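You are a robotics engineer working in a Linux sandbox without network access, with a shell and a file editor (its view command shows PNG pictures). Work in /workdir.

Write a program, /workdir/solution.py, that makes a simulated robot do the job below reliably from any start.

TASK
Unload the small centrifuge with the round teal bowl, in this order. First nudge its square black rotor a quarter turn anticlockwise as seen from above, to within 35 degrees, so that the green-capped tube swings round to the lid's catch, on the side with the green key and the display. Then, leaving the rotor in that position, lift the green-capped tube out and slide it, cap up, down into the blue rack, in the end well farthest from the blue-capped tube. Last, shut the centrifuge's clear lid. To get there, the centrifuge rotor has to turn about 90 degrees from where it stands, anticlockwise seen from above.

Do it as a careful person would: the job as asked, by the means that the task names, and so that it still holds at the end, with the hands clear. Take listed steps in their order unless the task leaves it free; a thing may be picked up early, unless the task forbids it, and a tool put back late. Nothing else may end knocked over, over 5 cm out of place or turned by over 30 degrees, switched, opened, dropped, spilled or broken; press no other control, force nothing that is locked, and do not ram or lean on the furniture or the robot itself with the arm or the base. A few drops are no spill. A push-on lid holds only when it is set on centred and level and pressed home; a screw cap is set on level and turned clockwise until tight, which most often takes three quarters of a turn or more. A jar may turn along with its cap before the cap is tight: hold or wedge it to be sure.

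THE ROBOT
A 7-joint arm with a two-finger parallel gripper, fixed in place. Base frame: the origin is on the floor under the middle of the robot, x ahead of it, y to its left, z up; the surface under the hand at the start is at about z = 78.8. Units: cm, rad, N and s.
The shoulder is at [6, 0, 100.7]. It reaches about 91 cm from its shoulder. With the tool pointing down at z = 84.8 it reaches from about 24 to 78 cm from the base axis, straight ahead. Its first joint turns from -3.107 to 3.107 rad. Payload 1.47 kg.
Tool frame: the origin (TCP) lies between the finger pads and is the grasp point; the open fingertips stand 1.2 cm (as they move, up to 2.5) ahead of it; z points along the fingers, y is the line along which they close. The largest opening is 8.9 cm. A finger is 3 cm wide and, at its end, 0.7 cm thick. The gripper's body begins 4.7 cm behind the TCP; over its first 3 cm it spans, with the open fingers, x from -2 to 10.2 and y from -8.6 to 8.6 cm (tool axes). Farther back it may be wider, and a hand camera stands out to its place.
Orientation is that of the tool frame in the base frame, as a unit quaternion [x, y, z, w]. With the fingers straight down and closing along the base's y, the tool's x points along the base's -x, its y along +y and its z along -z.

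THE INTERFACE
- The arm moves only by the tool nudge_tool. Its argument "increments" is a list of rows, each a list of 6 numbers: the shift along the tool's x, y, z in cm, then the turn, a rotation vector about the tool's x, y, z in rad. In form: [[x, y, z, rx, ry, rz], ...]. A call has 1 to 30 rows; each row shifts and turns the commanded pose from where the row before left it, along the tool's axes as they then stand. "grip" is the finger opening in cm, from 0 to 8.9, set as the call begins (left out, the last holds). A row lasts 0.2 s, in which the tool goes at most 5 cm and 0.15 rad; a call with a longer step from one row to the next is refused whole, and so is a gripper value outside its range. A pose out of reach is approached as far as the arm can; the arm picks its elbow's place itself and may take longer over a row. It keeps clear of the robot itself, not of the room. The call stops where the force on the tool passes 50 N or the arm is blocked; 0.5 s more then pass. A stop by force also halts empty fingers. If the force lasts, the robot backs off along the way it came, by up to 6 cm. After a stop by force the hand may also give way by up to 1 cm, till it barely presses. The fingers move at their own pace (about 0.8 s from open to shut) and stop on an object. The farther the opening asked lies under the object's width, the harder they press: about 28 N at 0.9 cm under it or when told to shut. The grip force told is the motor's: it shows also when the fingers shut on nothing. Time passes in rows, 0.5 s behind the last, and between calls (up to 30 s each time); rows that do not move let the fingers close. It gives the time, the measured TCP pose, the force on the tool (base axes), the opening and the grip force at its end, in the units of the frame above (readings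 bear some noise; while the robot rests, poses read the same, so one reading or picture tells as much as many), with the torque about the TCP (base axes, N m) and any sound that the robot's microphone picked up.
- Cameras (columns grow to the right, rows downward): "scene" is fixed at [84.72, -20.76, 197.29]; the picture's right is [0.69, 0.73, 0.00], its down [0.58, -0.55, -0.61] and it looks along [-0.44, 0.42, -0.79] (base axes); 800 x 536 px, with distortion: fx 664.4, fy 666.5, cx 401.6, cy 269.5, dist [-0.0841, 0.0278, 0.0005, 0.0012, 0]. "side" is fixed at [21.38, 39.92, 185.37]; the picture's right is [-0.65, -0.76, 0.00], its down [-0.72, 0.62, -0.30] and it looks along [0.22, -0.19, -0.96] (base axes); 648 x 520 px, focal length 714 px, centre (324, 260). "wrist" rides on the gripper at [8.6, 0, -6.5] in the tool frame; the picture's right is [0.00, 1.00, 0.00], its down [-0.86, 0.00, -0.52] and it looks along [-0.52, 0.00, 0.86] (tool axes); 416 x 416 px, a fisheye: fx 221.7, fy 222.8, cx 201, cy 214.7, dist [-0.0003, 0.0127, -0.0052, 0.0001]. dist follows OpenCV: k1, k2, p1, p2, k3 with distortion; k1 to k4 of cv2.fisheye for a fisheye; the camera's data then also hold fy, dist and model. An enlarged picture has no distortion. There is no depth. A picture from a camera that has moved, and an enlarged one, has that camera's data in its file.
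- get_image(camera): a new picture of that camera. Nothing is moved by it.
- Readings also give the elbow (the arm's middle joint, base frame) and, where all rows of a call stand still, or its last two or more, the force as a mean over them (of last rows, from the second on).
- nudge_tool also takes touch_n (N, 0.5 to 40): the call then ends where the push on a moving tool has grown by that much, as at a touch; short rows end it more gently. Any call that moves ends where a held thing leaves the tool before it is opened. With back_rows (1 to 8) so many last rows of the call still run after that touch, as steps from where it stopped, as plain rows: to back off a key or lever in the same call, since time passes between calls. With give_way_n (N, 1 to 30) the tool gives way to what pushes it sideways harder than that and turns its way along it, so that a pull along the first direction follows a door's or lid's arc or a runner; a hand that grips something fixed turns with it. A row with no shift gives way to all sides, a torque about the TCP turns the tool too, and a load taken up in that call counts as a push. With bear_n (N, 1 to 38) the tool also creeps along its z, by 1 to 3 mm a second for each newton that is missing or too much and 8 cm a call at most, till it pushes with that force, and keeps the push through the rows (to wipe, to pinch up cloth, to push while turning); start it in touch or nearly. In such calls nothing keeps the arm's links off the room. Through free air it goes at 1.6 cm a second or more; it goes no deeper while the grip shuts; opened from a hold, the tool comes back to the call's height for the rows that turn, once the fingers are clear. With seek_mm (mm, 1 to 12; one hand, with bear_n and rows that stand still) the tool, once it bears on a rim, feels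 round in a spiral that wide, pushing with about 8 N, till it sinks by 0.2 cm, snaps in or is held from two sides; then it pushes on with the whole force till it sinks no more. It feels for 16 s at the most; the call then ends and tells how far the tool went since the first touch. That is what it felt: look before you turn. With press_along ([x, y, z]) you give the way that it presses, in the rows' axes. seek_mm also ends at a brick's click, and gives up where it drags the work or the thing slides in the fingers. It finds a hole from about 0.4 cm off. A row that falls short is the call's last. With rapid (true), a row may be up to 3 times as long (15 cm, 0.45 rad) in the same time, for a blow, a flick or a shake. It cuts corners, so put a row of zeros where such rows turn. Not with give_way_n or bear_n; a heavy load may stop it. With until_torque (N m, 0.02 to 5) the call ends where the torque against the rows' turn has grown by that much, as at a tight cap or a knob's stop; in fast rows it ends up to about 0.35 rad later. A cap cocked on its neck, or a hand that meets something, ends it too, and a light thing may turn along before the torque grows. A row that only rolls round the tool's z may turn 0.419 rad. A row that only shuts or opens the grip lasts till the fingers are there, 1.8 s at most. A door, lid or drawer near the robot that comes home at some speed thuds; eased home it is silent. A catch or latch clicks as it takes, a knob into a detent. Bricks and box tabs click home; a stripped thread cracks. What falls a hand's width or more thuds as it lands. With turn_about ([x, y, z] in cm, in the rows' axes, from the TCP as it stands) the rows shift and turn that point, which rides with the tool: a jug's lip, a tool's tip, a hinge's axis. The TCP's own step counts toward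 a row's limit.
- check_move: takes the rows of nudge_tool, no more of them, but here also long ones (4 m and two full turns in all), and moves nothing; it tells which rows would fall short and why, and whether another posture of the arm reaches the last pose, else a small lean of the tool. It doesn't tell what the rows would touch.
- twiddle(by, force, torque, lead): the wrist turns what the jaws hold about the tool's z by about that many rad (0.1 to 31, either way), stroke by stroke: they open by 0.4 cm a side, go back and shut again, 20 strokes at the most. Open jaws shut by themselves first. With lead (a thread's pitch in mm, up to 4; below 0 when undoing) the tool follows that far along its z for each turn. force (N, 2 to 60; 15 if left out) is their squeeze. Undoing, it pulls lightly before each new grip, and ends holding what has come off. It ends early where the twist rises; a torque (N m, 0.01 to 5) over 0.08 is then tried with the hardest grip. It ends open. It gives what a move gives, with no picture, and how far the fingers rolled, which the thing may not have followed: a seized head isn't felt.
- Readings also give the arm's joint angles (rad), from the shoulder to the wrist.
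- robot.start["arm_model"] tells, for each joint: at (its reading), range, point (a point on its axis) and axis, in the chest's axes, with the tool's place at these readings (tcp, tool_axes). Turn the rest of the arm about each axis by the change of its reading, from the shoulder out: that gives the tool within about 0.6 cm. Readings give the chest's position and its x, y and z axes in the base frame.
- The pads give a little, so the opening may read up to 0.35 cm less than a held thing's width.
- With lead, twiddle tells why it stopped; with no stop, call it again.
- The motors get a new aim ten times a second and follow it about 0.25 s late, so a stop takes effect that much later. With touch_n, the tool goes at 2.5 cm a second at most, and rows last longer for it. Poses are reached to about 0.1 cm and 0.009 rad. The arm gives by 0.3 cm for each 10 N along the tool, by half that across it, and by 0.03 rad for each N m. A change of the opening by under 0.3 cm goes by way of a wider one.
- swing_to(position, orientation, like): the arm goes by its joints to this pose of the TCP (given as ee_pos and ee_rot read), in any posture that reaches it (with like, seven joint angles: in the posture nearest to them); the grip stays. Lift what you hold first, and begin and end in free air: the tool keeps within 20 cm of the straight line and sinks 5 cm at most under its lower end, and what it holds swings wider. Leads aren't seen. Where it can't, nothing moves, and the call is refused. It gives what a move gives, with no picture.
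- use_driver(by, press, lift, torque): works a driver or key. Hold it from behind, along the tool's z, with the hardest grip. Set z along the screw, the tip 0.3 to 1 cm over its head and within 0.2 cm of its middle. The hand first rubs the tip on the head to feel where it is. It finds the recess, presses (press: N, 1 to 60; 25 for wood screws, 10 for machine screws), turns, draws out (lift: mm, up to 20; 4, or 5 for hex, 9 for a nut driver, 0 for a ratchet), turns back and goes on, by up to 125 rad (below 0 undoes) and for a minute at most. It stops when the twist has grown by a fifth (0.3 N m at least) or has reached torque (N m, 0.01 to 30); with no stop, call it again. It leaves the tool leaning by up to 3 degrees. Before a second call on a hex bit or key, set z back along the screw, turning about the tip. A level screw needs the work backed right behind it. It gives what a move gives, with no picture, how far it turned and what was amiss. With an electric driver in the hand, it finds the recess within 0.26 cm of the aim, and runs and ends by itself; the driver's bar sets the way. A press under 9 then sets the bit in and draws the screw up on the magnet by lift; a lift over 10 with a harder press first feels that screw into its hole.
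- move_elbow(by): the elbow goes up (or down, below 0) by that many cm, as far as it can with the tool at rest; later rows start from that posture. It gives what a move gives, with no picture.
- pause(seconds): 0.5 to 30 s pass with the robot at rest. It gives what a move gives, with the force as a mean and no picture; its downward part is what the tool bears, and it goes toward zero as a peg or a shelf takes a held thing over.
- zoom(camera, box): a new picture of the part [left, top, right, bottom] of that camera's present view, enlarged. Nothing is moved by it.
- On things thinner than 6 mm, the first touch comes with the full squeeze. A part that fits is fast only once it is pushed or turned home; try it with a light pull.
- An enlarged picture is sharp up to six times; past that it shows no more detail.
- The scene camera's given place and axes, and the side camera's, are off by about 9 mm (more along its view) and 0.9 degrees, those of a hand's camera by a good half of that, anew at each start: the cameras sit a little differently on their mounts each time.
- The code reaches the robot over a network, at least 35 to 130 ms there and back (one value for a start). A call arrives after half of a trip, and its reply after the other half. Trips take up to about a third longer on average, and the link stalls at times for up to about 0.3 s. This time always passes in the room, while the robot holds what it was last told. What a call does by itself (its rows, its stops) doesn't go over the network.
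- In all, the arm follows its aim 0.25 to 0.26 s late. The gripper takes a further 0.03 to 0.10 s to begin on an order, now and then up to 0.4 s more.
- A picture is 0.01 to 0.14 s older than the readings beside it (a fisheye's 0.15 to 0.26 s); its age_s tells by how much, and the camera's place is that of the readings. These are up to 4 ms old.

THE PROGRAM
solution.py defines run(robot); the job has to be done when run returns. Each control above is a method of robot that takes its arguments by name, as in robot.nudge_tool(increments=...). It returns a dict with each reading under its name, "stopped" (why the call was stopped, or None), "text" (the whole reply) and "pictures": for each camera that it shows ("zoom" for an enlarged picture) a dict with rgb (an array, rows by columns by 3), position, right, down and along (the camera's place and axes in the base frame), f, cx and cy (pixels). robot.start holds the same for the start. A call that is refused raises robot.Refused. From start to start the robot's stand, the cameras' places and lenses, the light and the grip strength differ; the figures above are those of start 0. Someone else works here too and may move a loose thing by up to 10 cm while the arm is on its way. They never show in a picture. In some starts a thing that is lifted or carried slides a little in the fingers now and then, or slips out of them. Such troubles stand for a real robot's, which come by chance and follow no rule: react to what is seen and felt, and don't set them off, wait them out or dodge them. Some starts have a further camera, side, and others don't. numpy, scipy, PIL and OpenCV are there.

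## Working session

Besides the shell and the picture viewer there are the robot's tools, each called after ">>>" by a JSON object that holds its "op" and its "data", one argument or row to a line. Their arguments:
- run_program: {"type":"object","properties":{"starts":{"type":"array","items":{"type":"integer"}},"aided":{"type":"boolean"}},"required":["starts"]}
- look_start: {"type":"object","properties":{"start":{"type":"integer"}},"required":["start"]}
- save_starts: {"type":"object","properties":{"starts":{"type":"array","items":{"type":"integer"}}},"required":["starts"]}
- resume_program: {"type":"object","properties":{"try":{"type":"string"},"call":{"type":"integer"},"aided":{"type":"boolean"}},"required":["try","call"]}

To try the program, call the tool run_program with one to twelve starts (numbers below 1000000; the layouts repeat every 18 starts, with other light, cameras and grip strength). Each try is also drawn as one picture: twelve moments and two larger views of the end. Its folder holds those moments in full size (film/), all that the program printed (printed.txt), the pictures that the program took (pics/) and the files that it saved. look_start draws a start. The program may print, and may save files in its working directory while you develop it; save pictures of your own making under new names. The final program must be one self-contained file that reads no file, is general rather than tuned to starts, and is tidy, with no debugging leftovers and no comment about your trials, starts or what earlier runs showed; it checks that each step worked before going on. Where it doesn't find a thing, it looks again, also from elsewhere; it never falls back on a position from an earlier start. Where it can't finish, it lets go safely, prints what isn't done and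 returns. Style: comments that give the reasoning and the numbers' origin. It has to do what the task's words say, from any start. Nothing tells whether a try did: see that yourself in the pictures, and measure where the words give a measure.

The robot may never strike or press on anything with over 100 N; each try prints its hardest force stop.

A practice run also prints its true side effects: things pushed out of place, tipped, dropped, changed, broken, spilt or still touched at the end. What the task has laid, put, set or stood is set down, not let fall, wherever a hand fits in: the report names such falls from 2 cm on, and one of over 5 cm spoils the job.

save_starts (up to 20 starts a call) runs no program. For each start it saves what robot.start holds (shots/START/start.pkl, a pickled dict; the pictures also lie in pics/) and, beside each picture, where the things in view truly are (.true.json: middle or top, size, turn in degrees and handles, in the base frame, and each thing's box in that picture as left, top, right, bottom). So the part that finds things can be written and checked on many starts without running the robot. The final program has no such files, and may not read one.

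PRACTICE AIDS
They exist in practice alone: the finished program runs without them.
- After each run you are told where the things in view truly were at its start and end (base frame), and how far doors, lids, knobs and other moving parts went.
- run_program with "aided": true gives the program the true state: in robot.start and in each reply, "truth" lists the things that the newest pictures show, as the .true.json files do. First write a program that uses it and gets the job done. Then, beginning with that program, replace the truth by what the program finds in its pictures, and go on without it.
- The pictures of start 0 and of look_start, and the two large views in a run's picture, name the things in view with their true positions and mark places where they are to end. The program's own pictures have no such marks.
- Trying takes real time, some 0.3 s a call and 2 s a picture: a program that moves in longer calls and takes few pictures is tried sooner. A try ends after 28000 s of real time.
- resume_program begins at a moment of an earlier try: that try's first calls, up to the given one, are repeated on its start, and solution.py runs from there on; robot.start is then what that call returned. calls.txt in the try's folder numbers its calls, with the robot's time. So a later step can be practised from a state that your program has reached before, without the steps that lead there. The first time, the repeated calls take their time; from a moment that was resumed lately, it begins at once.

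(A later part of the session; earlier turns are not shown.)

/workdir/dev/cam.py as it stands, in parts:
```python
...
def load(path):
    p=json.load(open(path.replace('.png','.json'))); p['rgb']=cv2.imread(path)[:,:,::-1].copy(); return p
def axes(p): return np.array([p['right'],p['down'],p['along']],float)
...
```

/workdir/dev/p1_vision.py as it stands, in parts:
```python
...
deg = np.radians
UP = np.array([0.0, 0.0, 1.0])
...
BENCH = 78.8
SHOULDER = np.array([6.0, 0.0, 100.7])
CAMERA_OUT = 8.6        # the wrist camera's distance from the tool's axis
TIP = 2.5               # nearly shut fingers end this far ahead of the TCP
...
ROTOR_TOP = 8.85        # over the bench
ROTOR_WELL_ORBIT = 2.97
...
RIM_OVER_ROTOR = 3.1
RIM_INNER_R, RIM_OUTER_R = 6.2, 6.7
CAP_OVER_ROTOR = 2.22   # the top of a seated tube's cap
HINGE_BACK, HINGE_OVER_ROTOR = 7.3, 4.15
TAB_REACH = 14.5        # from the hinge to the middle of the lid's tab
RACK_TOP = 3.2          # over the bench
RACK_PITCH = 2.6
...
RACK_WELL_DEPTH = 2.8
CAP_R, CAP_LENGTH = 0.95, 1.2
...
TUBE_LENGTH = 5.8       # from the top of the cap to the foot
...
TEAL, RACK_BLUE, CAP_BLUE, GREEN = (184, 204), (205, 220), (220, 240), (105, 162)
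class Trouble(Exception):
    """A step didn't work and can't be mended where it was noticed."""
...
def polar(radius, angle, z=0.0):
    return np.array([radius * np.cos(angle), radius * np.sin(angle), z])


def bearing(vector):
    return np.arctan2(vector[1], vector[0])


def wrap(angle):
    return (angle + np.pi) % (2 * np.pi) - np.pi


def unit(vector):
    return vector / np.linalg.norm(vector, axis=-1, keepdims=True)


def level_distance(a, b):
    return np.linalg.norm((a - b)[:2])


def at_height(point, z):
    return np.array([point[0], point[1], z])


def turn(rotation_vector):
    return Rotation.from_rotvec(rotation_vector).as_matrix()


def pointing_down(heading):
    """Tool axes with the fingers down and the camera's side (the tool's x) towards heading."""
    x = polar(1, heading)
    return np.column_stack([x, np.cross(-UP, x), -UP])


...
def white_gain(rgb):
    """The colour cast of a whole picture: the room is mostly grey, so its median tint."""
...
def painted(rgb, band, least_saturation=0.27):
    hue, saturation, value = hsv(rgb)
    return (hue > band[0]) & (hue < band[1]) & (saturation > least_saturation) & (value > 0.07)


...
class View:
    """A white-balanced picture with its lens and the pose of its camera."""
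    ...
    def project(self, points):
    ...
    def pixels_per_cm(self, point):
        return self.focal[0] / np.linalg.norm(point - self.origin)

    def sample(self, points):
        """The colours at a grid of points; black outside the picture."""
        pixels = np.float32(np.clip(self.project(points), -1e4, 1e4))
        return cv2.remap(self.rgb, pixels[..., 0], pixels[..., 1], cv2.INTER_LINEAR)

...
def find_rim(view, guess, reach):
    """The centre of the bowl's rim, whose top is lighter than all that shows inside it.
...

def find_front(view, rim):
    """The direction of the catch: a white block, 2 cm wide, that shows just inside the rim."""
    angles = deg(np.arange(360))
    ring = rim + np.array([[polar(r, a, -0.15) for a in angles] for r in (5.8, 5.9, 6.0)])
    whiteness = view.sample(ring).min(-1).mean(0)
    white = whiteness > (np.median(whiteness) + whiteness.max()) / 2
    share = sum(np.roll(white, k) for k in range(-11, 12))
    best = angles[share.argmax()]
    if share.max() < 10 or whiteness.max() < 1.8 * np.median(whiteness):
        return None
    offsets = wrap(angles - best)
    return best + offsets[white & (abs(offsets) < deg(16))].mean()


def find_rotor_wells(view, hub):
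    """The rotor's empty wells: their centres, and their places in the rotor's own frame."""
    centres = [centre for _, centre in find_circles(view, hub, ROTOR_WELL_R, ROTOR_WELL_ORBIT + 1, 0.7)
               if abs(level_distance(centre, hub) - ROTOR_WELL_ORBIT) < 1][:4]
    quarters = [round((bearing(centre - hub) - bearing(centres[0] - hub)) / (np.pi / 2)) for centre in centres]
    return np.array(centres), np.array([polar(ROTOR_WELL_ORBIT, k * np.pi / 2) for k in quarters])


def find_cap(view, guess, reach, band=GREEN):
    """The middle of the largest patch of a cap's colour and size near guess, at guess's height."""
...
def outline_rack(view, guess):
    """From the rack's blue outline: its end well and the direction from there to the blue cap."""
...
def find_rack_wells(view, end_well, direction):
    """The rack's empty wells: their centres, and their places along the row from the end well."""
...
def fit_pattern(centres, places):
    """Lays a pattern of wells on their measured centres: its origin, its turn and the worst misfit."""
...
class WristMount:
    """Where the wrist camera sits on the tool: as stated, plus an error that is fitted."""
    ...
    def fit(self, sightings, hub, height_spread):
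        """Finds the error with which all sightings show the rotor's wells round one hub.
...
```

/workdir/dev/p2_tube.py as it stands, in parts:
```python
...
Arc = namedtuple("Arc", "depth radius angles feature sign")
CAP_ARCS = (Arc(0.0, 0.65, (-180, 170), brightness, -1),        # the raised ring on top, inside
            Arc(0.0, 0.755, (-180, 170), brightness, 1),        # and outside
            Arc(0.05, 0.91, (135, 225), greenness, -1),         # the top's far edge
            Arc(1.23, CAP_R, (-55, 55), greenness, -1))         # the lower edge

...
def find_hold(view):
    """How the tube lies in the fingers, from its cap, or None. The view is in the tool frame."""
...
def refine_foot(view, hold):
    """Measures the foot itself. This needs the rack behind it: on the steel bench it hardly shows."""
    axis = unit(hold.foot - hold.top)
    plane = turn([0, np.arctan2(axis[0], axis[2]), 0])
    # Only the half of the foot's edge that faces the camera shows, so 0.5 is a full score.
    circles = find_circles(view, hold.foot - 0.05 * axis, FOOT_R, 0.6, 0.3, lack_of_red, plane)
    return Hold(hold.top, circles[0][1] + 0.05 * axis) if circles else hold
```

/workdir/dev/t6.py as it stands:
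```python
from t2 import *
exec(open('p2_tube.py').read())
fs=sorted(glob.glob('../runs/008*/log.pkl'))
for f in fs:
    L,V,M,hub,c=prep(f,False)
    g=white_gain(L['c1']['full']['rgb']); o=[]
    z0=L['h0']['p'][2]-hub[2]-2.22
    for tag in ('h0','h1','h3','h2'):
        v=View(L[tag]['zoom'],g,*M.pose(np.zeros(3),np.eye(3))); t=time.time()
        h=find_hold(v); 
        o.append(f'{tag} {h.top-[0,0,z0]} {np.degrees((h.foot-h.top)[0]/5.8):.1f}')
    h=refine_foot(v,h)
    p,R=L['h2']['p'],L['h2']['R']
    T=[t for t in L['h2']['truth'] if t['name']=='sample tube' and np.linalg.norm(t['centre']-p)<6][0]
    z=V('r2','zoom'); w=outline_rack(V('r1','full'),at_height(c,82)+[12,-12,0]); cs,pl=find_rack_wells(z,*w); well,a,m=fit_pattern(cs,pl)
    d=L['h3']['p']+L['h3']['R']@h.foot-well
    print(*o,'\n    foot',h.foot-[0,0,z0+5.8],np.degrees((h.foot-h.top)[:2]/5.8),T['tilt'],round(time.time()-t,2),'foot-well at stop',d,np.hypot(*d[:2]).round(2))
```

View /tmp/m.png

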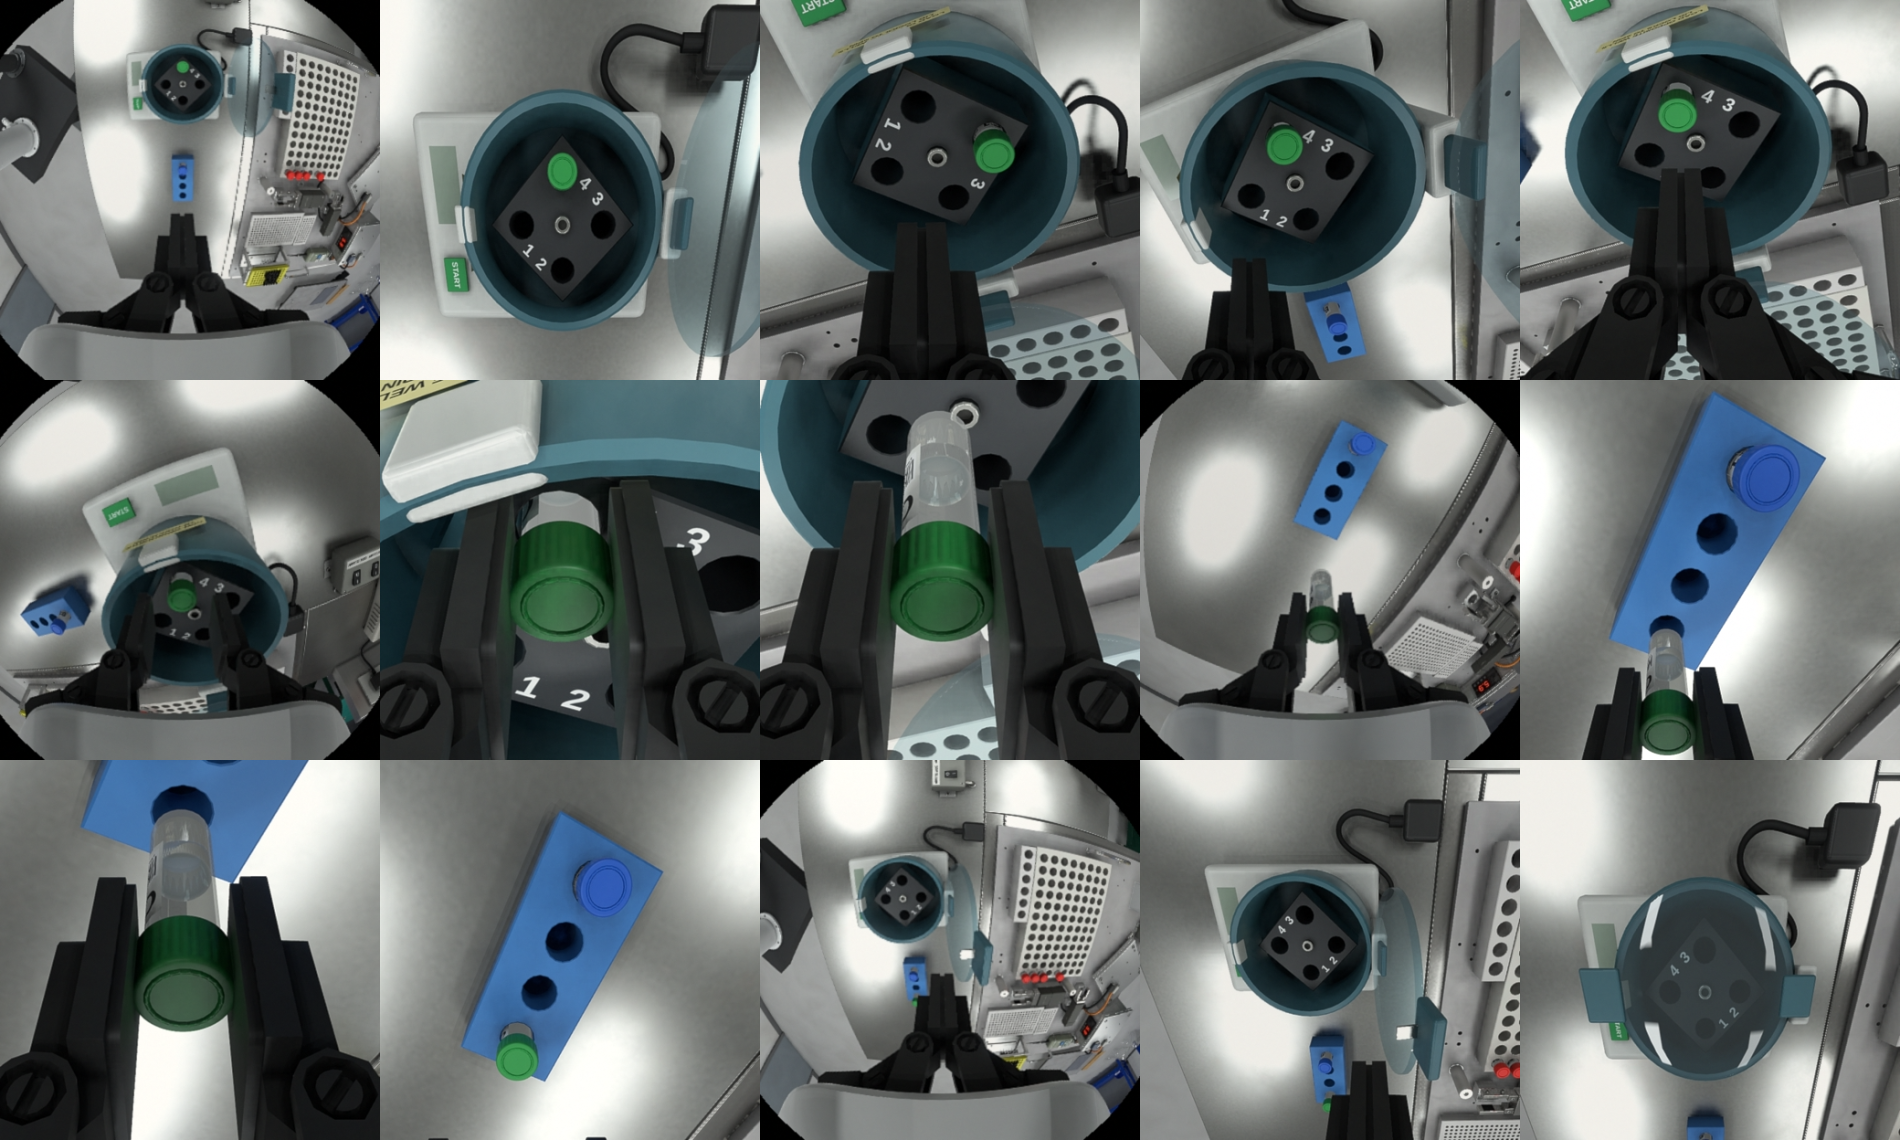

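```bash
cd /workdir; python3 - <<'E'
import pickle,glob,numpy as np
for f in sorted(glob.glob('shots/*/start.pkl'),key=lambda f:int(f.split('/')[1])):
    s=pickle.load(open(f,'rb')); print(f.split('/')[1],np.round(s['ee_pos']),np.round(s['joint angles'],1),s['ee_rot'][1],len(s['pictures']),end=' | ')
E
cd dev; python3 t2.py
```

```text
0 [  3.  32. 126.] [ 1.7 -0.3  0.   1.5  0.   2.  -1.5] 1.0 3 | 1 [ 21.  33. 127.] [ 1.2 -0.1 -0.   1.3 -0.   2.  -2. ] 1.0 3 | 2 [ 32.  23. 122.] [ 0.7 -0.3 -0.   1.6  0.   1.8 -2.4] 1.0 3 | 3 [ 16.  28. 130.] [ 1.2 -0.3  0.   1.3  0.   2.1 -1.9] 1.0 3 | 4 [ 20.  34. 126.] [ 1.2 -0.2 -0.   1.4 -0.   2.  -2. ] 1.0 3 | 5 [ 11.  38. 121.] [ 1.4 -0.2  0.   1.6  0.   1.8 -1.7] 1.0 3 | 6 [ 32.   5. 127.] [ 1.3 -0.6 -0.5  1.5 -0.3  2.1 -2.5] 1.0 3 | 7 [ 36.  29. 118.] [ 0.8 -0.1  0.   1.6  0.   1.7 -2.4] 1.0 3 | 8 [ 28.  15. 128.] [ 1.  -0.4 -0.2  1.5 -0.1  2.1 -2.4] 1.0 3 | 9 [ 24.  21. 130.] [ 0.9 -0.3 -0.   1.4 -0.   2.1 -2.3] 1.0 3 | 10 [ 30.  12. 126.] [ 1.2 -0.5 -0.4  1.6 -0.2  2.  -2.4] 1.0 3 | 11 [ 17.  39. 122.] [ 1.3 -0.1  0.   1.4  0.   1.8 -1.9] 1.0 3 | 12 [ 32.  22. 124.] [ 0.8 -0.3 -0.1  1.5 -0.   1.9 -2.4] 1.0 3 | 13 [ 11.  38. 121.] [ 1.4 -0.2  0.   1.6  0.   1.8 -1.7] 1.0 3 | 14 [ 27.  28. 124.] [ 0.9 -0.3  0.   1.5  0.   1.9 -2.2] 1.0 3 | 15 [  1.  39. 126.] [ 1.6 -0.1  0.1  1.2  0.   2.  -1.4] 1.0 3 | 16 [ 12.  30. 130.] [ 1.3 -0.3  0.   1.3  0.   2.1 -1.8] 1.0 3 | 17 [ 38.   7. 124.] [ 1.3 -0.5 -0.7  1.6 -0.3  2.  -2.5] 1.0 3 | 100 [ 29.  37. 123.] [ 1.  -0.   0.   1.3  0.   1.9 -2.1] 1.0 3 | 101 [ 13.  29. 128.] [ 1.3 -0.3  0.   1.4  0.   2.1 -1.8] 1.0 3 | 102 [ 15.  36. 124.] [ 1.3 -0.2  0.   1.4  0.   1.9 -1.8] 1.0 3 | 103 [ 32.   0. 128.] [ 1.6 -0.8 -0.6  1.5 -0.5  2.3 -2.3] 1.0 3 | 104 [ -0.  39. 124.] [ 1.7 -0.1  0.   1.4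  0.   1.9 -1.4] 1.0 3 | 105 [ 11.  30. 127.] [ 1.4 -0.3  0.   1.4  0.   2.  -1.8] 1.0 3 | 106 [  3.  39. 122.] [ 1.6 -0.2  0.   1.5  0.   1.8 -1.5] 1.0 3 | 107 [ 21.  33. 126.] [ 1.1 -0.2  0.   1.4  0.   2.  -2. ] 1.0 3 | 108 [ 18.  35. 125.] [ 1.3 -0.2 -0.   1.4 -0.   1.9 -1.9] 1.0 3 | 109 [ 30.  10. 129.] [ 1.3 -0.5 -0.5  1.4 -0.3  2.2 -2.4] 1.0 3 | 110 [ 10.  34. 124.] [ 1.4 -0.3  0.   1.5  0.   1.9 -1.7] 1.0 3 | 111 [ 10.  38. 122.] [ 1.4 -0.2  0.   1.5  0.   1.8 -1.7] 1.0 3 | 112 [ 19.  40. 121.] [ 1.2 -0.1  0.   1.4  0.   1.8 -1.9] 1.0 3 | 113 [ 21.  33. 126.] [ 1.1 -0.2  0.   1.4  0.   2.  -2. ] 1.0 3 | 114 [  7.  39. 123.] [ 1.5 -0.2  0.   1.4  0.   1.9 -1.6] 1.0 3 | 115 [ 21.  25. 131.] [ 1.1 -0.3 -0.   1.3 -0.   2.1 -2.1] 1.0 3 | 116 [ 23.  32. 128.] [ 0.9 -0.1  0.1  1.3  0.   2.  -2.1] 1.0 3 | 117 [ 13.  29. 131.] [ 1.3 -0.2  0.   1.3  0.   2.1 -1.8] 1.0 3 | 118 [ 39.   2. 122.] [ 2.  -1.  -0.7  1.6 -0.8  2.3 -2.2] 1.0 3 | 119 [ 29.  13. 120.] [ 1.  -0.6 -0.3  1.9 -0.2  1.9 -2.4] 1.0 3 | 220 [ 32.  20. 118.] [ 1.1 -0.5 -0.3  1.8 -0.1  1.7 -2.3] 1.0 3 | 221 [ 31.  35. 120.] [ 0.9 -0.   0.   1.4  0.   1.8 -2.2] 1.0 3 | 222 [  9.  38. 121.] [ 1.5 -0.2  0.   1.6  0.   1.8 -1.7] 1.0 3 | 223 [ 34.  19. 127.] [ 0.9 -0.2 -0.2  1.4 -0.1  2.  -2.5] 1.0 3 | 224 [  6.  39. 121.] [ 1.6 -0.2  0.   1.5  0.   1.8 -1.6] 1.0 3 | 225 [ 38.   6. 121.] [ 1.2 -0.5 -0.6  1.7 -0.3  1.9 -2.6] 1.0 3 | 226 [ 31.   9. 128.] [ 1.3 -0.6 -0.5  1.5 -0.3  2.1 -2.4] 1.0 3 | 227 [ 35.  17. 127.] [ 1.  -0.3 -0.3  1.4 -0.1  2.  -2.5] 1.0 3 | 228 [ 18.  27. 129.] [ 1.1 -0.3  0.   1.4  0.   2.1 -2. ] 1.0 3 | 229 [ 14.  37. 123.] [ 1.3 -0.2  0.   1.5  0.   1.9 -1.8] 1.0 3 | 230 [ 30.  12. 125.] [ 1.2 -0.6 -0.4  1.6 -0.2  2.  -2.4] 1.0 3 | 231 [ 30.  26. 122.] [ 0.8 -0.3  0.   1.6  0.   1.8 -2.3] 1.0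 3 | 232 [ 15.  36. 120.] [ 1.3 -0.3  0.   1.6  0.   1.8 -1.8] 1.0 3 | 233 [ 32.   4. 123.] [ 1.2 -0.7 -0.5  1.8 -0.4  2.  -2.5] 1.0 3 | 234 [ 32.   4. 129.] [ 1.1 -0.5 -0.5  1.4 -0.3  2.2 -2.6] 1.0 3 | 235 [ 40.  24. 124.] [ 0.7 -0.1 -0.1  1.3 -0.   1.9 -2.5] 1.0 3 | 236 [ 40.  23. 122.] [ 0.6 -0.1  0.   1.4  0.   1.8 -2.5] 1.0 3 | 237 [ 29.  25. 124.] [ 0.8 -0.3  0.   1.6  0.   1.9 -2.3] 1.0 3 | 238 [ 37.   8. 123.] [ 1.6 -0.7 -0.7  1.6 -0.4  2.  -2.4] 1.0 3 | 239 [  4.  32. 126.] [ 1.6 -0.3  0.   1.5  0.   2.  -1.5] 1.0 3 | start1 [3, 3, 3] [-0.01 -0.02  2.85] mis 0.013 [0.07 0.03 0.24] [ 0.49 -0.99 -0.36]
    c1 3 [ 0. -0.] 0.01 F226 c2 3 [-0. -0.] 0.00 F0 c3 3 [-0. -0.] 0.01 F220 c4 3 [0.02 0.03] 0.01 F0 l1 4 [ 0.03 -0.04] 0.01 F224
    r1 3 [ 18.29 -18.35] 135.3 0.00 0.999 r2 2 [ 18.3  -18.36] 135.3 0.00 0.997 r3 2 [ 18.35 -18.36] 135.2 0.00 0.998
start2 [3, 3, 3] [ 0.02 -0.05  2.85] mis 0.013 [-0.52  0.12 -0.45] [ 0.55 -0.01 -0.19]
    c1 3 [0. 0.] 0.01 F225 c2 3 [-0.  0.] 0.01 F0 c3 3 [0. 0.] 0.01 F220 c4 3 [0.02 0.02] 0.03 F0 l1 4 [-0.03 -0.01] 0.00 F222
    r1 3 [ 18.32 -18.3 ] 134.7 0.00 1.001 r2 2 [ 18.34 -18.31] 134.7 0.00 0.999 r3 2 [ 18.33 -18.34] 134.7 0.00 0.998
start3 [3, 3, 3] [-0.04  0.    2.85] mis 0.006 [ 0.34 -0.17 -0.18] [0.01 0.88 0.07]
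    c1 3 [ 0. -0.] 0.01 F224 c2 3 [0. 0.] 0.00 F0 c3 3 [-0. -0.] 0.01 F220 c4 3 [0.   0.03] 0.02 F0 l1 4 [ 0.03 -0.02] 0.00 F224
    r1 3 [ 18.31 -18.32] 135.2 0.01 0.998 r2 2 [ 18.32 -18.32] 135.3 0.00 0.996 r3 2 [ 18.25 -18.36] 134.9 0.00 0.999
start4 [3, 3, 3] [-0.04 -0.06  2.85] mis 0.013 [-0.52  0.21 -0.01] [ 0.25 -0.28 -0.11]
    c1 3 [-0.  0.] 0.01 F226 c2 3 [0. 0.] 0.00 F0 c3 3 [0. 0.] 0.01 F220 c4 3 [0.02 0.02] 0.01 F0 l1 4 [-0.    0.03] 0.01 F223
    r1 3 [ 18.29 -18.33] 134.9 0.00 1.000 r2 2 [ 18.3  -18.32] 134.8 0.00 0.997 r3 2 [ 18.34 -18.27] 135.1 0.00 0.998
start5 [3, 3, 3] [0.06 0.04 2.85] mis 0.009 [-0.14  0.3   0.38] [ 0.27 -0.23 -0.03]
    c1 3 [-0. -0.] 0.01 F225 c2 3 [0. 0.] 0.00 F0 c3 3 [ 0. -0.] 0.01 F220 c4 3 [-0.02 -0.01] 0.01 F0 l1 4 [-0.09  0.03] 0.00 F222
    r1 3 [ 18.29 -18.34] 134.6 0.00 0.999 r2 2 [ 18.27 -18.34] 134.7 0.00 0.998 r3 2 [ 18.29 -18.35] 134.7 0.00 0.998
start6 [3, 3, 3] [-0.03  0.02  2.85] mis 0.013 [-0.34  0.06 -0.56] [0.11 0.3  0.01]
    c1 3 [-0.    0.01] 0.01 F224 c2 3 [0. 0.] 0.00 F0 c3 3 [0. 0.] 0.00 F220 c4 3 [ 0.02 -0.02] 0.01 F0 l1 4 [-0.04  0.06] 0.01 F222
    r1 3 [ 18.29 -18.34] 134.7 0.01 0.999 r2 2 [ 18.28 -18.33] 134.6 0.00 0.996 r3 3 [ 18.29 -18.36] 134.6 0.00 0.998
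```

```bash
cd /workdir; cat runs/009_start0/printed.txt | head -60; cd dev; python3 t6.py
```

```text
[0.02, 0, 0, 0, 0, 0]
[[-0.01 -0.01 -0.01  0.09  0.09  0.09  0.09  0.09  0.2   0.19  0.19  0.19]
 [ 0.    0.    0.    0.04  0.04  0.04  0.04  0.04  0.06  0.05  0.05  0.05]
 [-0.01 -0.01 -0.01  0.01 -0.    0.01  0.01  0.01 -0.01 -0.   -0.   -0.  ]
 [ 0.    0.    0.    0.    0.    0.    0.    0.    0.    0.    0.    0.  ]
 [ 0.    0.    0.    0.    0.    0.    0.    0.    0.    0.    0.    0.  ]
 [ 0.    0.    0.    0.    0.    0.    0.    0.    0.    0.    0.    0.  ]]
[0, 0.02, 0, 0, 0, 0]
[[ 0.19  0.19  0.19  0.19  0.29  0.28  0.27  0.28  0.27  0.28  0.24  0.25]
 [ 0.05  0.05  0.05  0.05  0.19  0.17  0.18  0.17  0.18  0.17  0.26  0.27]
 [-0.   -0.   -0.   -0.   -0.01 -0.01 -0.01 -0.01 -0.01 -0.01 -0.01 -0.01]
 [ 0.    0.    0.    0.    0.    0.    0.    0.    0.    0.    0.    0.  ]
 [ 0.    0.    0.    0.    0.    0.    0.    0.    0.    0.    0.    0.  ]
 [ 0.    0.    0.    0.    0.    0.    0.    0.    0.    0.    0.    0.  ]]
[0, 0, 0.15, 0, 0, 0]
[[0.24 0.23 0.23 0.25 0.25 0.26 0.27 0.26 0.23 0.22]
 [0.28 0.26 0.28 0.28 0.25 0.28 0.25 0.28 0.28 0.27]
 [0.07 0.3  0.4  0.53 0.74 0.84 1.07 1.16 1.37 1.49]
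 [0.   0.   0.   0.   0.   0.   0.   0.   0.   0.  ]
 [0.   0.   0.   0.   0.   0.   0.   0.   0.   0.  ]
 [0.   0.   0.   0.   0.   0.   0.   0.   0.   0.  ]]
[0, 0, 0, 0, 0.002, 0]
[[ 0.22  0.22  0.24  0.22  0.22  0.22  0.22  0.21]
 [ 0.27  0.27  0.28  0.27  0.27  0.27  0.27  0.27]
 [ 1.48  1.48  1.47  1.48  1.48  1.48  1.48  1.48]
 [ 0.    0.   -0.18 -0.18 -0.18 -0.18 -0.18 -0.36]
 [ 0.    0.    0.88  0.88  0.88  0.88  0.88  1.75]
 [ 0.    0.   -0.   -0.   -0.   -0.   -0.   -0.  ]]
h0 [-0.31 -0.02  0.11] 1.7 h1 [-0.24 -0.01  0.06] -3.0 h3 [-0.25 -0.01  0.04] -1.5 h2 [-0.29 -0.01  0.07] -1.5 
    foot [-0.2   0.06  0.07] [0.89 0.68] 1 0.91 foot-well at stop [ 0.21 -0.23 -0.16] 0.31
h0 [-0.15  0.05  0.07] -2.3 h1 [-0.13  0.05  0.06] -2.4 h3 [-0.16  0.05  0.07] -1.7 h2 [-0.12  0.04  0.04] -1.7 
    foot [-0.04 -0.01  0.04] [ 0.79 -0.53] 0 0.83 foot-well at stop [-0.05  0.02 -2.88] 0.06
h0 [-0.1  -0.03  0.1 ] -2.4 h1 [-0.07 -0.02  0.1 ] -2.8 h3 [-0.09 -0.03  0.11] -1.5 h2 [-0.07 -0.02  0.08] -1.5 
    foot [0.01 0.06 0.09] [0.77 0.82] 1 1.11 foot-well at stop [ 0.01  0.03 -2.94] 0.03
h0 [ 0.11 -0.05  0.01] -2.8 h1 [ 0.09 -0.04  0.08] -5.4 h3 [ 0.09 -0.04  0.06] -3.7 h2 [ 0.1  -0.04  0.06] -3.9 
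    foot [-0.04  0.08  0.06] [-1.37  1.25] 2 1.03 foot-well at stop [ 0.01  0.11 -0.16] 0.11
h0 [-0.22 -0.01  0.11] -2.8 h1 [-0.2  -0.02  0.1 ] -3.2 h3 [-0.23 -0.01  0.11] -1.5 h2 [-0.23 -0.01  0.11] -1.5 
    foot [-0.14  0.14  0.11] [0.82 1.5 ] 2 0.99 foot-well at stop [ 0.39  0.07 -0.17] 0.4
h0 [-0.11 -0.02  0.12] -2.8 h1 [-0.1  -0.02  0.12] -2.4 h3 [-0.14 -0.02  0.14] -1.7 h2 [-0.11 -0.02  0.11] -1.7 
    foot [-0.    0.1   0.12] [1.06 1.14] 1 1.12 foot-well at stop [-0.14  0.14 -0.17] 0.2
```

```bash
cd /workdir/dev; python3 - <<'E'
import re
s=open('p2_tube.py').read()
s=s.replace("Arc(0.0, 0.65,","Arc(0.0, 0.642,").replace("Arc(0.0, 0.755,","Arc(0.0, 0.745,").replace("Arc(0.05, 0.91,","Arc(0.05, 0.9,").replace("Arc(1.23, CAP_R,","Arc(1.215, 0.938,")
open('p2_tube.py','w').write(s)
s=open('p1_vision.py').read()
old=s[s.index("def find_front"):s.index("def find_rotor_wells")]
new='''def find_front(view, rim):
    """The direction of the catch, seen from above: a white block, 2 cm wide, just inside the rim.

    It counts only if the green key shows on the same side of the housing.
    """
    angles = deg(np.arange(360))
    ring = rim + np.array([[polar(r, a, -0.15) for a in angles] for r in (5.8, 5.9, 6.0)])
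    whiteness = view.sample(ring).min(-1).mean(0)
    white = whiteness > (np.median(whiteness) + whiteness.max()) / 2
    share = sum(np.roll(white, k) for k in range(-11, 12))
    offsets = wrap(angles - angles[share.argmax()])
    key = painted(view.sample(rim + np.array([[polar(KEY_ORBIT, a, -KEY_UNDER_RIM) for a in angles]])), GREEN)[0]
    if share.max() < 10 or key[abs(offsets) < deg(45)].sum() < 4:
        return None
    return angles[share.argmax()] + offsets[white & (abs(offsets) < deg(16))].mean()


'''
s=s.replace(old,new).replace("CAP_OVER_ROTOR = 2.22 ","KEY_ORBIT, KEY_UNDER_RIM = 9.7, 7.0\nCAP_OVER_ROTOR = 2.22 ")
open('p1_vision.py','w').write(s)
E
python3 t6.py | grep foot
cat > p3_robot.py <<'E'


# ---------------------------------------------------------------- the robot

class Arm:
    """Takes the tool to poses in the base frame.

    Rows add to the commanded pose, not to the measured one, so that pose is tracked here as aim.
    """

    def __init__(self, robot):
        self.robot = robot
        self.read(robot.start)
        self.aim = self.position, self.rotation

    def read(self, reply):
        self.position = np.array(reply["ee_pos"], float)
        self.rotation = Rotation.from_quat(reply["ee_rot"]).as_matrix()
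        self.gap = reply["finger_gap"]

    def rows(self, poses, step):
        """Splits the way through the poses into rows; each comes with the pose where it ends."""
        position, rotation = self.aim
        for goal, goal_rotation in poses:
            shift, spin = goal - position, Rotation.from_matrix(rotation.T @ goal_rotation).as_rotvec()
            count = 1 + int(max(np.linalg.norm(shift) / step, np.linalg.norm(spin) / 0.14))
            for _ in range(count):
                row = np.concatenate([rotation.T @ shift, spin]) / count
                position, rotation = position + shift / count, rotation @ turn(spin / count)
                yield row.tolist(), (position, rotation)
        # Two still rows, because the arm lags by 0.25 s and a wrist picture by as much again.
        yield from [([0.0] * 6, (position, rotation))] * 2

    def follow(self, poses, step=4.0, **options):
        """Runs through the poses, step cm a row at most. Tells why it ended early, or None."""
        rows = list(self.rows(poses, step))
        for first in range(0, len(rows), 30):
            increments, aims = zip(*rows[first:first + 30])
            reply = self.robot.nudge_tool(increments=list(increments), **options)
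            self.read(reply)
            self.aim = aims[-1]
            if reply["stopped"] or np.linalg.norm(self.position - self.aim[0]) > 1.0:
                self.aim = self.position, self.rotation
                return reply["stopped"] or "it fell short"
        return None

    def go(self, position, rotation=None, step=4.0, **options):
        """A move through free air, corrected once if the tracked aim has drifted from the reading."""
        rotation = self.aim[1] if rotation is None else rotation
        for again in (False, True):
            if again:
                self.aim = self.position, self.rotation
            why = self.follow([(position, rotation)], step, **options)
            if why:
                raise Trouble(f"the arm didn't get to {np.round(position, 1)}: {why}")
            if np.linalg.norm(self.position - position) < 0.15:
                return

    def rise(self, z, step=4.0):
        if self.position[2] < z - 0.2:
            self.go(at_height(self.aim[0], z), step=step)

    def feel_down(self, z, force, step=0.15):
        """Sinks to height z, slowly enough for a stop to add under 7 N. Tells whether it touched."""
        position, rotation = self.aim
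        return self.follow([(position + (z - self.position[2]) * UP, rotation)], step, touch_n=force) is not None

    def grip(self, opening):
        self.read(self.robot.nudge_tool(increments=[[0.0] * 6], grip=opening))

    def steer(self, point, goal):
        """Brings a point that rides with the tool over goal, to about 0.03 cm.

        The arm rounds its aim to steps of about 0.11 cm and 0.009 rad. One step of lean moves a
        point 6 cm ahead by half a step, so shifts and leans take turns and the best pose is kept.
        """
        tried = []
        for trial in range(8):
            lever = self.rotation @ point
            miss = at_height(goal - self.position - lever, 0)
            distance, (position, rotation) = np.linalg.norm(miss), self.aim
            if distance < 0.035:
                return
            tried.append((distance, self.aim))
            if distance > 0.09 or trial % 3 == 2:
                position = position + miss
            else:
                rotation = turn(np.cross(lever, miss) / (lever @ lever)) @ rotation
            self.follow([(position, rotation)])
        self.follow([min(tried, key=lambda trial: trial[0])[1]])


class Cameras:
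    """Takes pictures; the wrist camera's come with the pose that its fitted mount gives."""

    def __init__(self, robot, arm):
        self.robot, self.arm = robot, arm
        self.names = sorted(robot.start["pictures"])
        self.lens = robot.start["pictures"]["wrist"]
        self.gain = white_gain(self.lens["rgb"])
        self.mount = WristMount(self.lens, arm.position, arm.rotation)

    def on_wrist(self, picture):
        return View(picture, self.gain, *self.mount.pose(self.arm.position, self.arm.rotation))

    def look(self, name="wrist"):
        picture = self.robot.get_image(camera=name)["pictures"][name]
        return self.on_wrist(picture) if name == "wrist" else View(picture, white_gain(picture["rgb"]))

    def enlarge(self, point, half):
        whole = self.on_wrist(self.lens)
        reach, size = half * whole.pixels_per_cm(point), np.array(whole.rgb.shape[1::-1])
        middle = np.clip(whole.project(point), reach, size - reach)
        box = [int(edge) for edge in (*(middle - reach), *(middle + reach))]
        return self.robot.zoom(camera="wrist", box=box)["pictures"]["zoom"]

    def zoom(self, point, half):
        """An enlarged wrist view of what lies within half cm of point."""
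        return self.on_wrist(self.enlarge(point, half))

    def zoom_on_fingers(self):
        """An enlarged view, in the tool frame, of the fingers and the length of a tube ahead of them."""
        picture = self.enlarge(self.arm.position + 3.3 * self.arm.rotation[:, 2], 4.2)
        return View(picture, self.gain, *self.mount.pose(np.zeros(3), np.eye(3)))
E
cat > p4_task.py <<'E'


# ---------------------------------------------------------------- the job

HIGH = BENCH + 36       # a height for the TCP at which the fingertips clear the open lid by 4 cm
AJAR = 3.4              # an opening that passes the cap and still fits into the bowl
ROTOR_TOLERANCE = deg(10)   # well inside the task's 35 degrees

# The rack: the middle of the goal well's mouth, and the direction from there to the blue cap.
Rack = namedtuple("Rack", "well direction")


def within_wrist_range(heading, place):
    """The nearest heading that the last joint allows over place, with room to roll back by 110 degrees."""
    outward = bearing(place - SHOULDER)
    return outward + np.clip(wrap(heading - outward - deg(50)) + deg(50), deg(-45), deg(152))


class Job:
    def __init__(self, robot):
        self.arm = Arm(robot)
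        self.cameras = Cameras(robot, self.arm)
        self.hub = None         # the middle of the rotor's top
        self.front = None       # the direction from there to the catch
        self.rack = None
        self.sightings = []

    # ------------------------------------------------------------ getting about

    def hop(self, position, rotation, **options):
        """Goes up, over the open lid and down again."""
        level = max(HIGH, position[2])
        self.arm.rise(level)
        self.arm.go(at_height(position, level), rotation, **options)
        if position[2] < level:
            self.arm.go(position, rotation)

    def guesses(self, spotter, near=None):
        """Yields rough places of a thing: from each camera, and then again with the arm elsewhere."""
        for lookout in (None, deg(80), deg(40), deg(0)):
            if lookout is not None:
                self.hop(at_height(SHOULDER + polar(38, lookout), HIGH + 5), pointing_down(lookout + deg(60)))
            for name in self.cameras.names:
                yield from spotter(self.cameras.look(name), near)

    def holding(self):
        return 1.2 < self.arm.gap < 2.4

    # ------------------------------------------------------------ the centrifuge

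    def find_centrifuge(self):
        """Finds the hub and the catch, with the wrist camera straight above the bowl."""
        height = BENCH + ROTOR_TOP if self.hub is None else self.hub[2]
        for guess in self.guesses(spot_bowl, self.hub):
            rim = at_height(guess, height + RIM_OVER_ROTOR)
            for _ in range(3):
                rotation = pointing_down(bearing(rim - SHOULDER) + deg(45))
                self.hop(at_height(rim - CAMERA_OUT * rotation[:, 0], HIGH), rotation, grip=0)
                view = self.cameras.look()
                rim = find_rim(view, rim, 13)
                if rim is None or level_distance(rim, view.origin) < 3:
                    break
            front = None if rim is None else find_front(self.cameras.zoom(rim, 10), rim)
            if front is not None:
                self.hub, self.front = at_height(rim, height), front
                return
        raise Trouble("no camera shows the centrifuge")

    def work_pose(self, roll, lift):
        """The TCP over the rotor's front well. With no roll the camera faces away from the lid."""
        heading = within_wrist_range(self.front, self.hub) - roll
        return self.hub + polar(ROTOR_WELL_ORBIT, self.front, lift), pointing_down(heading)

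    def survey(self):
        """Sees the rotor's wells from three poses, which fixes the camera's mount and the hub."""
        for _ in range(3):
            self.find_centrifuge()
            self.sightings = []
            # The first look is from above; the others differ in height and by a quarter roll.
            for pose in (None, self.work_pose(0, 14), self.work_pose(deg(90), 11)):
                if pose is not None:
                    self.arm.go(at_height(pose[0], self.arm.aim[0][2]), pose[1])
                    self.arm.go(*pose)
                view = self.cameras.zoom(self.hub + 2 * UP, 9)
                rim = find_rim(view, self.hub + RIM_OVER_ROTOR * UP, 2.5)
                centres, places = ([], []) if rim is None else find_rotor_wells(view, rim - RIM_OVER_ROTOR * UP)
                if len(centres) < 2:
                    break
                rays = unit(centres - view.origin) @ view.axes.T
                self.sightings.append((self.arm.position, self.arm.rotation, rays, places))
                self.hub, misfit = self.cameras.mount.fit(self.sightings, at_height(rim, self.hub[2]), 0.4)
                log("survey", len(centres), self.hub, misfit)
            # Views of a thing that stood still agree to 0.02 cm.
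            if len(self.sightings) == 3 and misfit < 0.06:
                return
        raise Trouble("the views of the rotor don't agree")

    def see_rotor(self):
        """Measures the hub afresh. Gives the wells' turn and the green cap's direction (or None)."""
        for _ in range(3):
            view = self.cameras.zoom(self.hub + 2 * UP, 8.5)
            centres, places = find_rotor_wells(view, self.hub)
            if len(centres) >= 2:
                hub, angle, misfit = fit_pattern(centres, places)
                if misfit < 0.1 and level_distance(hub, self.hub) < 1:
                    self.hub = hub
                    cap = find_cap(view, hub + (CAP_OVER_ROTOR - 0.4) * UP, ROTOR_WELL_ORBIT + 1)
                    if cap is None:
                        return angle, None
                    # The wells give the exact angle; the cap only tells which well is the tube's.
                    return angle, angle + np.pi / 2 * round((bearing(cap - hub) - angle) / (np.pi / 2))
            self.find_centrifuge()
            self.hop(*self.work_pose(0, 11))
        raise Trouble("the rotor's wells don't show")

    def turn_rotor(self):
        self.survey()
        for _ in range(4):
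            _, tube = self.see_rotor()
            if tube is None:
                raise Trouble("no green cap shows in the rotor")
            # Anticlockwise, unless a stroke has overshot.
            sweep = wrap(self.front - tube - np.pi / 2) + np.pi / 2
            log("rotor", np.degrees([self.front, tube, sweep]))
            if abs(sweep) < ROTOR_TOLERANCE:
                return
            self.stroke_rotor(tube, min(sweep, deg(100)))
        raise Trouble("the rotor doesn't follow the fingers")

    def stroke_rotor(self, tube, sweep):
        """Sets the shut fingertips on the rotor, a quarter turn ahead of the tube, and swings them round."""
        heading = within_wrist_range(self.front, self.hub) - max(sweep, 0)

        def pose(angle, z):
            tip = self.hub + polar(ROTOR_WELL_ORBIT, tube + np.pi / 2 + angle)
            return at_height(tip, z), pointing_down(heading + angle)

        contact = self.hub[2] + TIP
        self.arm.go(*pose(0, contact + 6), grip=0)
        self.arm.go(*pose(0, contact + 1.2), touch_n=6)
        if not self.arm.feel_down(contact - 1.2, 3):
            raise Trouble("the fingertips don't find the rotor")
        # The touch gives the rotor's height better than the views did, and with it the mount.
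        contact = self.arm.position[2]
        log("touch", contact)
        self.hub[2] = contact - TIP
        if self.sightings:
            self.cameras.mount.fit(self.sightings, self.hub, 0.03)
            self.sightings = []
        angles = np.linspace(0, sweep, 2 + int(abs(sweep) / deg(5)))[1:]
        self.arm.follow([pose(angle, contact) for angle in angles], bear_n=4)
        self.arm.aim = self.arm.position, self.arm.rotation
        self.arm.rise(contact + 6)
        self.arm.go(*self.work_pose(0, 11))

    # ------------------------------------------------------------ the tube

    def take_from_rotor(self):
        for _ in range(3):
            _, tube = self.see_rotor()
            if tube is None:
                raise Trouble("no green cap shows in the rotor")
            # The fingertips stop 0.25 cm over the rotor, so that the pads take the whole cap.
            grasp = self.hub + polar(ROTOR_WELL_ORBIT, tube, TIP + 0.25)
            _, rotation = self.work_pose(0, 0)
            self.arm.go(grasp + 3.5 * UP, rotation, grip=AJAR)
            self.arm.steer(np.zeros(3), grasp)
            if not self.arm.feel_down(grasp[2], 4, step=0.4):
                self.arm.grip(0)
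                if self.holding():
                    # Slowly while the tube is in its well, then till its foot is 3 cm over the rim.
                    self.arm.rise(grasp[2] + 4, step=0.6)
                    self.arm.rise(grasp[2] + 10, step=1.5)
                    return
            self.arm.grip(AJAR)
            self.arm.rise(grasp[2] + 8)
        raise Trouble("the fingers don't get hold of the tube")

    def see_hold(self, foot_too=False):
        view = self.cameras.zoom_on_fingers()
        hold = find_hold(view) if self.holding() else None
        if hold is None:
            raise Trouble("the tube isn't in the fingers")
        hold = refine_foot(view, hold) if foot_too else hold
        log("hold", hold.top, hold.foot)
        return hold

    def see_rack(self, guess):
        """The rack as the wrist camera shows it from here, or None."""
        height = self.hub[2] - ROTOR_TOP + RACK_TOP
        rough = outline_rack(self.cameras.look(), at_height(guess, height))
        return None if rough is None else self.measure_rack(Rack(*rough))

    def measure_rack(self, rack):
        view = self.cameras.zoom(rack.well + polar(RACK_PITCH, rack.direction), 6.5)
        centres, places = find_rack_wells(view, *rack)
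        if len(centres) < 2:
            return None
        well, direction, misfit = fit_pattern(centres, places)
        log("rack", len(centres), well, np.degrees(direction), misfit)
        return Rack(well, direction) if misfit < 0.08 else None

    def rack_pose(self, rack, hold, lift):
        """The pose that stands the tube upright over the well, its foot lift over the mouth.

        The camera looks along the rack, turned by 25 degrees so that the blue cap hides no well.
        """
        axis = hold.foot - hold.top
        rotation = pointing_down(within_wrist_range(rack.direction + deg(25), rack.well))
        rotation = rotation @ turn([0, -np.arctan2(axis[0], axis[2]), 0])
        return rack.well + lift * UP - rotation @ hold.foot, rotation

    def carry_to_rack(self, hold):
        for guess in self.guesses(spot_rack):
            # Out sideways first, so that the hand passes the open lid at a distance.
            side = polar(1, self.front + np.pi / 2)
            z = self.arm.aim[0][2]
            if level_distance(self.arm.position, self.hub) < 10:
                self.arm.go(self.arm.aim[0] + 15 * np.sign(side @ (guess - self.hub)) * side, step=2.5)
            self.arm.go(at_height(guess, z), pointing_down(within_wrist_range(bearing(self.hub - guess), guess)), step=2.5)
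            self.rack = self.see_rack(guess)
            if self.rack is not None:
                return
        raise Trouble("no camera shows the rack")

    def insert(self, hold):
        """Slides the held tube down the goal well. The foot has only 0.1 cm of play there."""
        # If the foot lands on the mouth's edge, the next try aims a little to one side.
        offsets = [np.zeros(3)] * 2 + [polar(r, a) for r in (0.1, 0.2) for a in deg([0, 180, 60, 240, 120, 300])]
        for offset in offsets:
            self.arm.go(*self.rack_pose(self.rack, hold, 1.2), step=1.5)
            rack = self.measure_rack(self.rack)
            if rack is None:
                self.arm.rise(self.arm.position[2] + 8)
                self.carry_to_rack(hold)
                continue
            self.rack, hold = rack, self.see_hold(foot_too=True)
            self.arm.go(*self.rack_pose(rack, hold, 0.4), step=0.5)
            self.arm.steer(hold.foot, rack.well + self.arm.rotation @ offset)
            miss = self.arm.position + self.arm.rotation @ hold.foot - rack.well
            mouth = self.arm.position[2] - miss[2]
            if not self.arm.feel_down(mouth - 0.7, 2.5, step=0.1):
                self.arm.feel_down(mouth - RACK_WELL_DEPTH - 0.5, 6)
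            log("insert", offset, self.arm.rotation.T @ miss, "depth", mouth - self.arm.position[2])
            hold = self.see_hold()
            cap = self.arm.position + self.arm.rotation @ hold.top
            if cap[2] - rack.well[2] < TUBE_LENGTH - RACK_WELL_DEPTH + 0.5:
                return
            self.arm.rise(mouth + 1.2, step=0.5)
        raise Trouble("the tube doesn't go into the well")

    def move_tube(self):
        self.take_from_rotor()
        hold = self.see_hold()
        self.carry_to_rack(hold)
        self.insert(hold)
        self.arm.grip(AJAR)
        self.arm.rise(self.arm.position[2] + 9, step=1.5)
        rack = self.measure_rack(self.rack)
        seat = rack.well + (TUBE_LENGTH - RACK_WELL_DEPTH - 0.4) * UP
        cap = find_cap(self.cameras.zoom(seat, 4), seat, 2)
        log("seated", cap - seat)

    # ------------------------------------------------------------ the lid

    def lid_pose(self, angle):
        """The shut fingertips 1 cm behind the lid's tab, when the lid is open by angle.

        Behind the upright lid they lean outwards by up to 27 degrees, for the arm's reach.
        """
        hinge = self.hub + polar(-HINGE_BACK, self.front, HINGE_OVER_ROTOR)
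        axis = polar(1, self.front - np.pi / 2)
        tip = hinge + turn(angle * axis) @ polar(TAB_REACH, self.front, 1.0)
        rotation = turn(-angle / 4 * axis) @ pointing_down(self.front - np.pi / 2)
        return tip - TIP * rotation[:, 2], rotation

    def shut_lid(self):
        self.find_centrifuge()
        self.see_rotor()
        # The lid opens to 100 degrees.
        self.hop(*self.lid_pose(deg(108)))
        why = self.arm.follow([self.lid_pose(angle) for angle in deg(np.arange(104, 0, -4))], touch_n=10)
        log("lid", why, self.arm.position)
        touched = self.arm.feel_down(self.hub[2] + HINGE_OVER_ROTOR + TIP - 1, 5)
        log("lid touch", touched, self.arm.position[2] - self.hub[2])
        self.find_centrifuge()


def log(*things):
    with np.printoptions(precision=2, suppress=True):
        print(*[round(t, 3) if isinstance(t, float) else t for t in things])


def run(robot):
    job = Job(robot)
    steps = [("turn the rotor", job.turn_rotor), ("move the tube", job.move_tube), ("shut the lid", job.shut_lid)]
    for done, (_, step) in enumerate(steps):
        try:
            step()
        except (Trouble, robot.Refused) as why:
            print(f"Not done: {', '.join(name for name, _ in steps[done:])} ({why}).")
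            return
E
cat > build.sh <<'E'
cd /workdir/dev; cat p1_vision.py p2_tube.py p3_robot.py p4_task.py > ../solution.py; python3 -m pyflakes ../solution.py 2>/dev/null; python3 -c "import ast;ast.parse(open('../solution.py').read())"
E
sh build.sh
```

```text
    foot [-0.14  0.06 -0.03] [0.2  0.66] 1 1.23 foot-well at stop [ 0.16 -0.21 -0.06] 0.26
    foot [-0.02 -0.01 -0.02] [ 0.4  -0.57] 0 1.05 foot-well at stop [-0.08  0.03 -2.81] 0.08
    foot [ 0.06  0.06 -0.01] [0.26 0.82] 1 1.08 foot-well at stop [-0.04  0.05 -2.85] 0.07
    foot [ 0.01  0.08 -0.02] [-1.75  1.2 ] 2 1.01 foot-well at stop [-0.04  0.13 -0.07] 0.14
    foot [-0.09  0.14  0.03] [0.3  1.43] 2 1.11 foot-well at stop [ 0.34  0.08 -0.08] 0.35
    foot [0.06 0.1  0.01] [0.49 1.12] 1 1.1 foot-well at stop [-0.2   0.16 -0.06] 0.26
```

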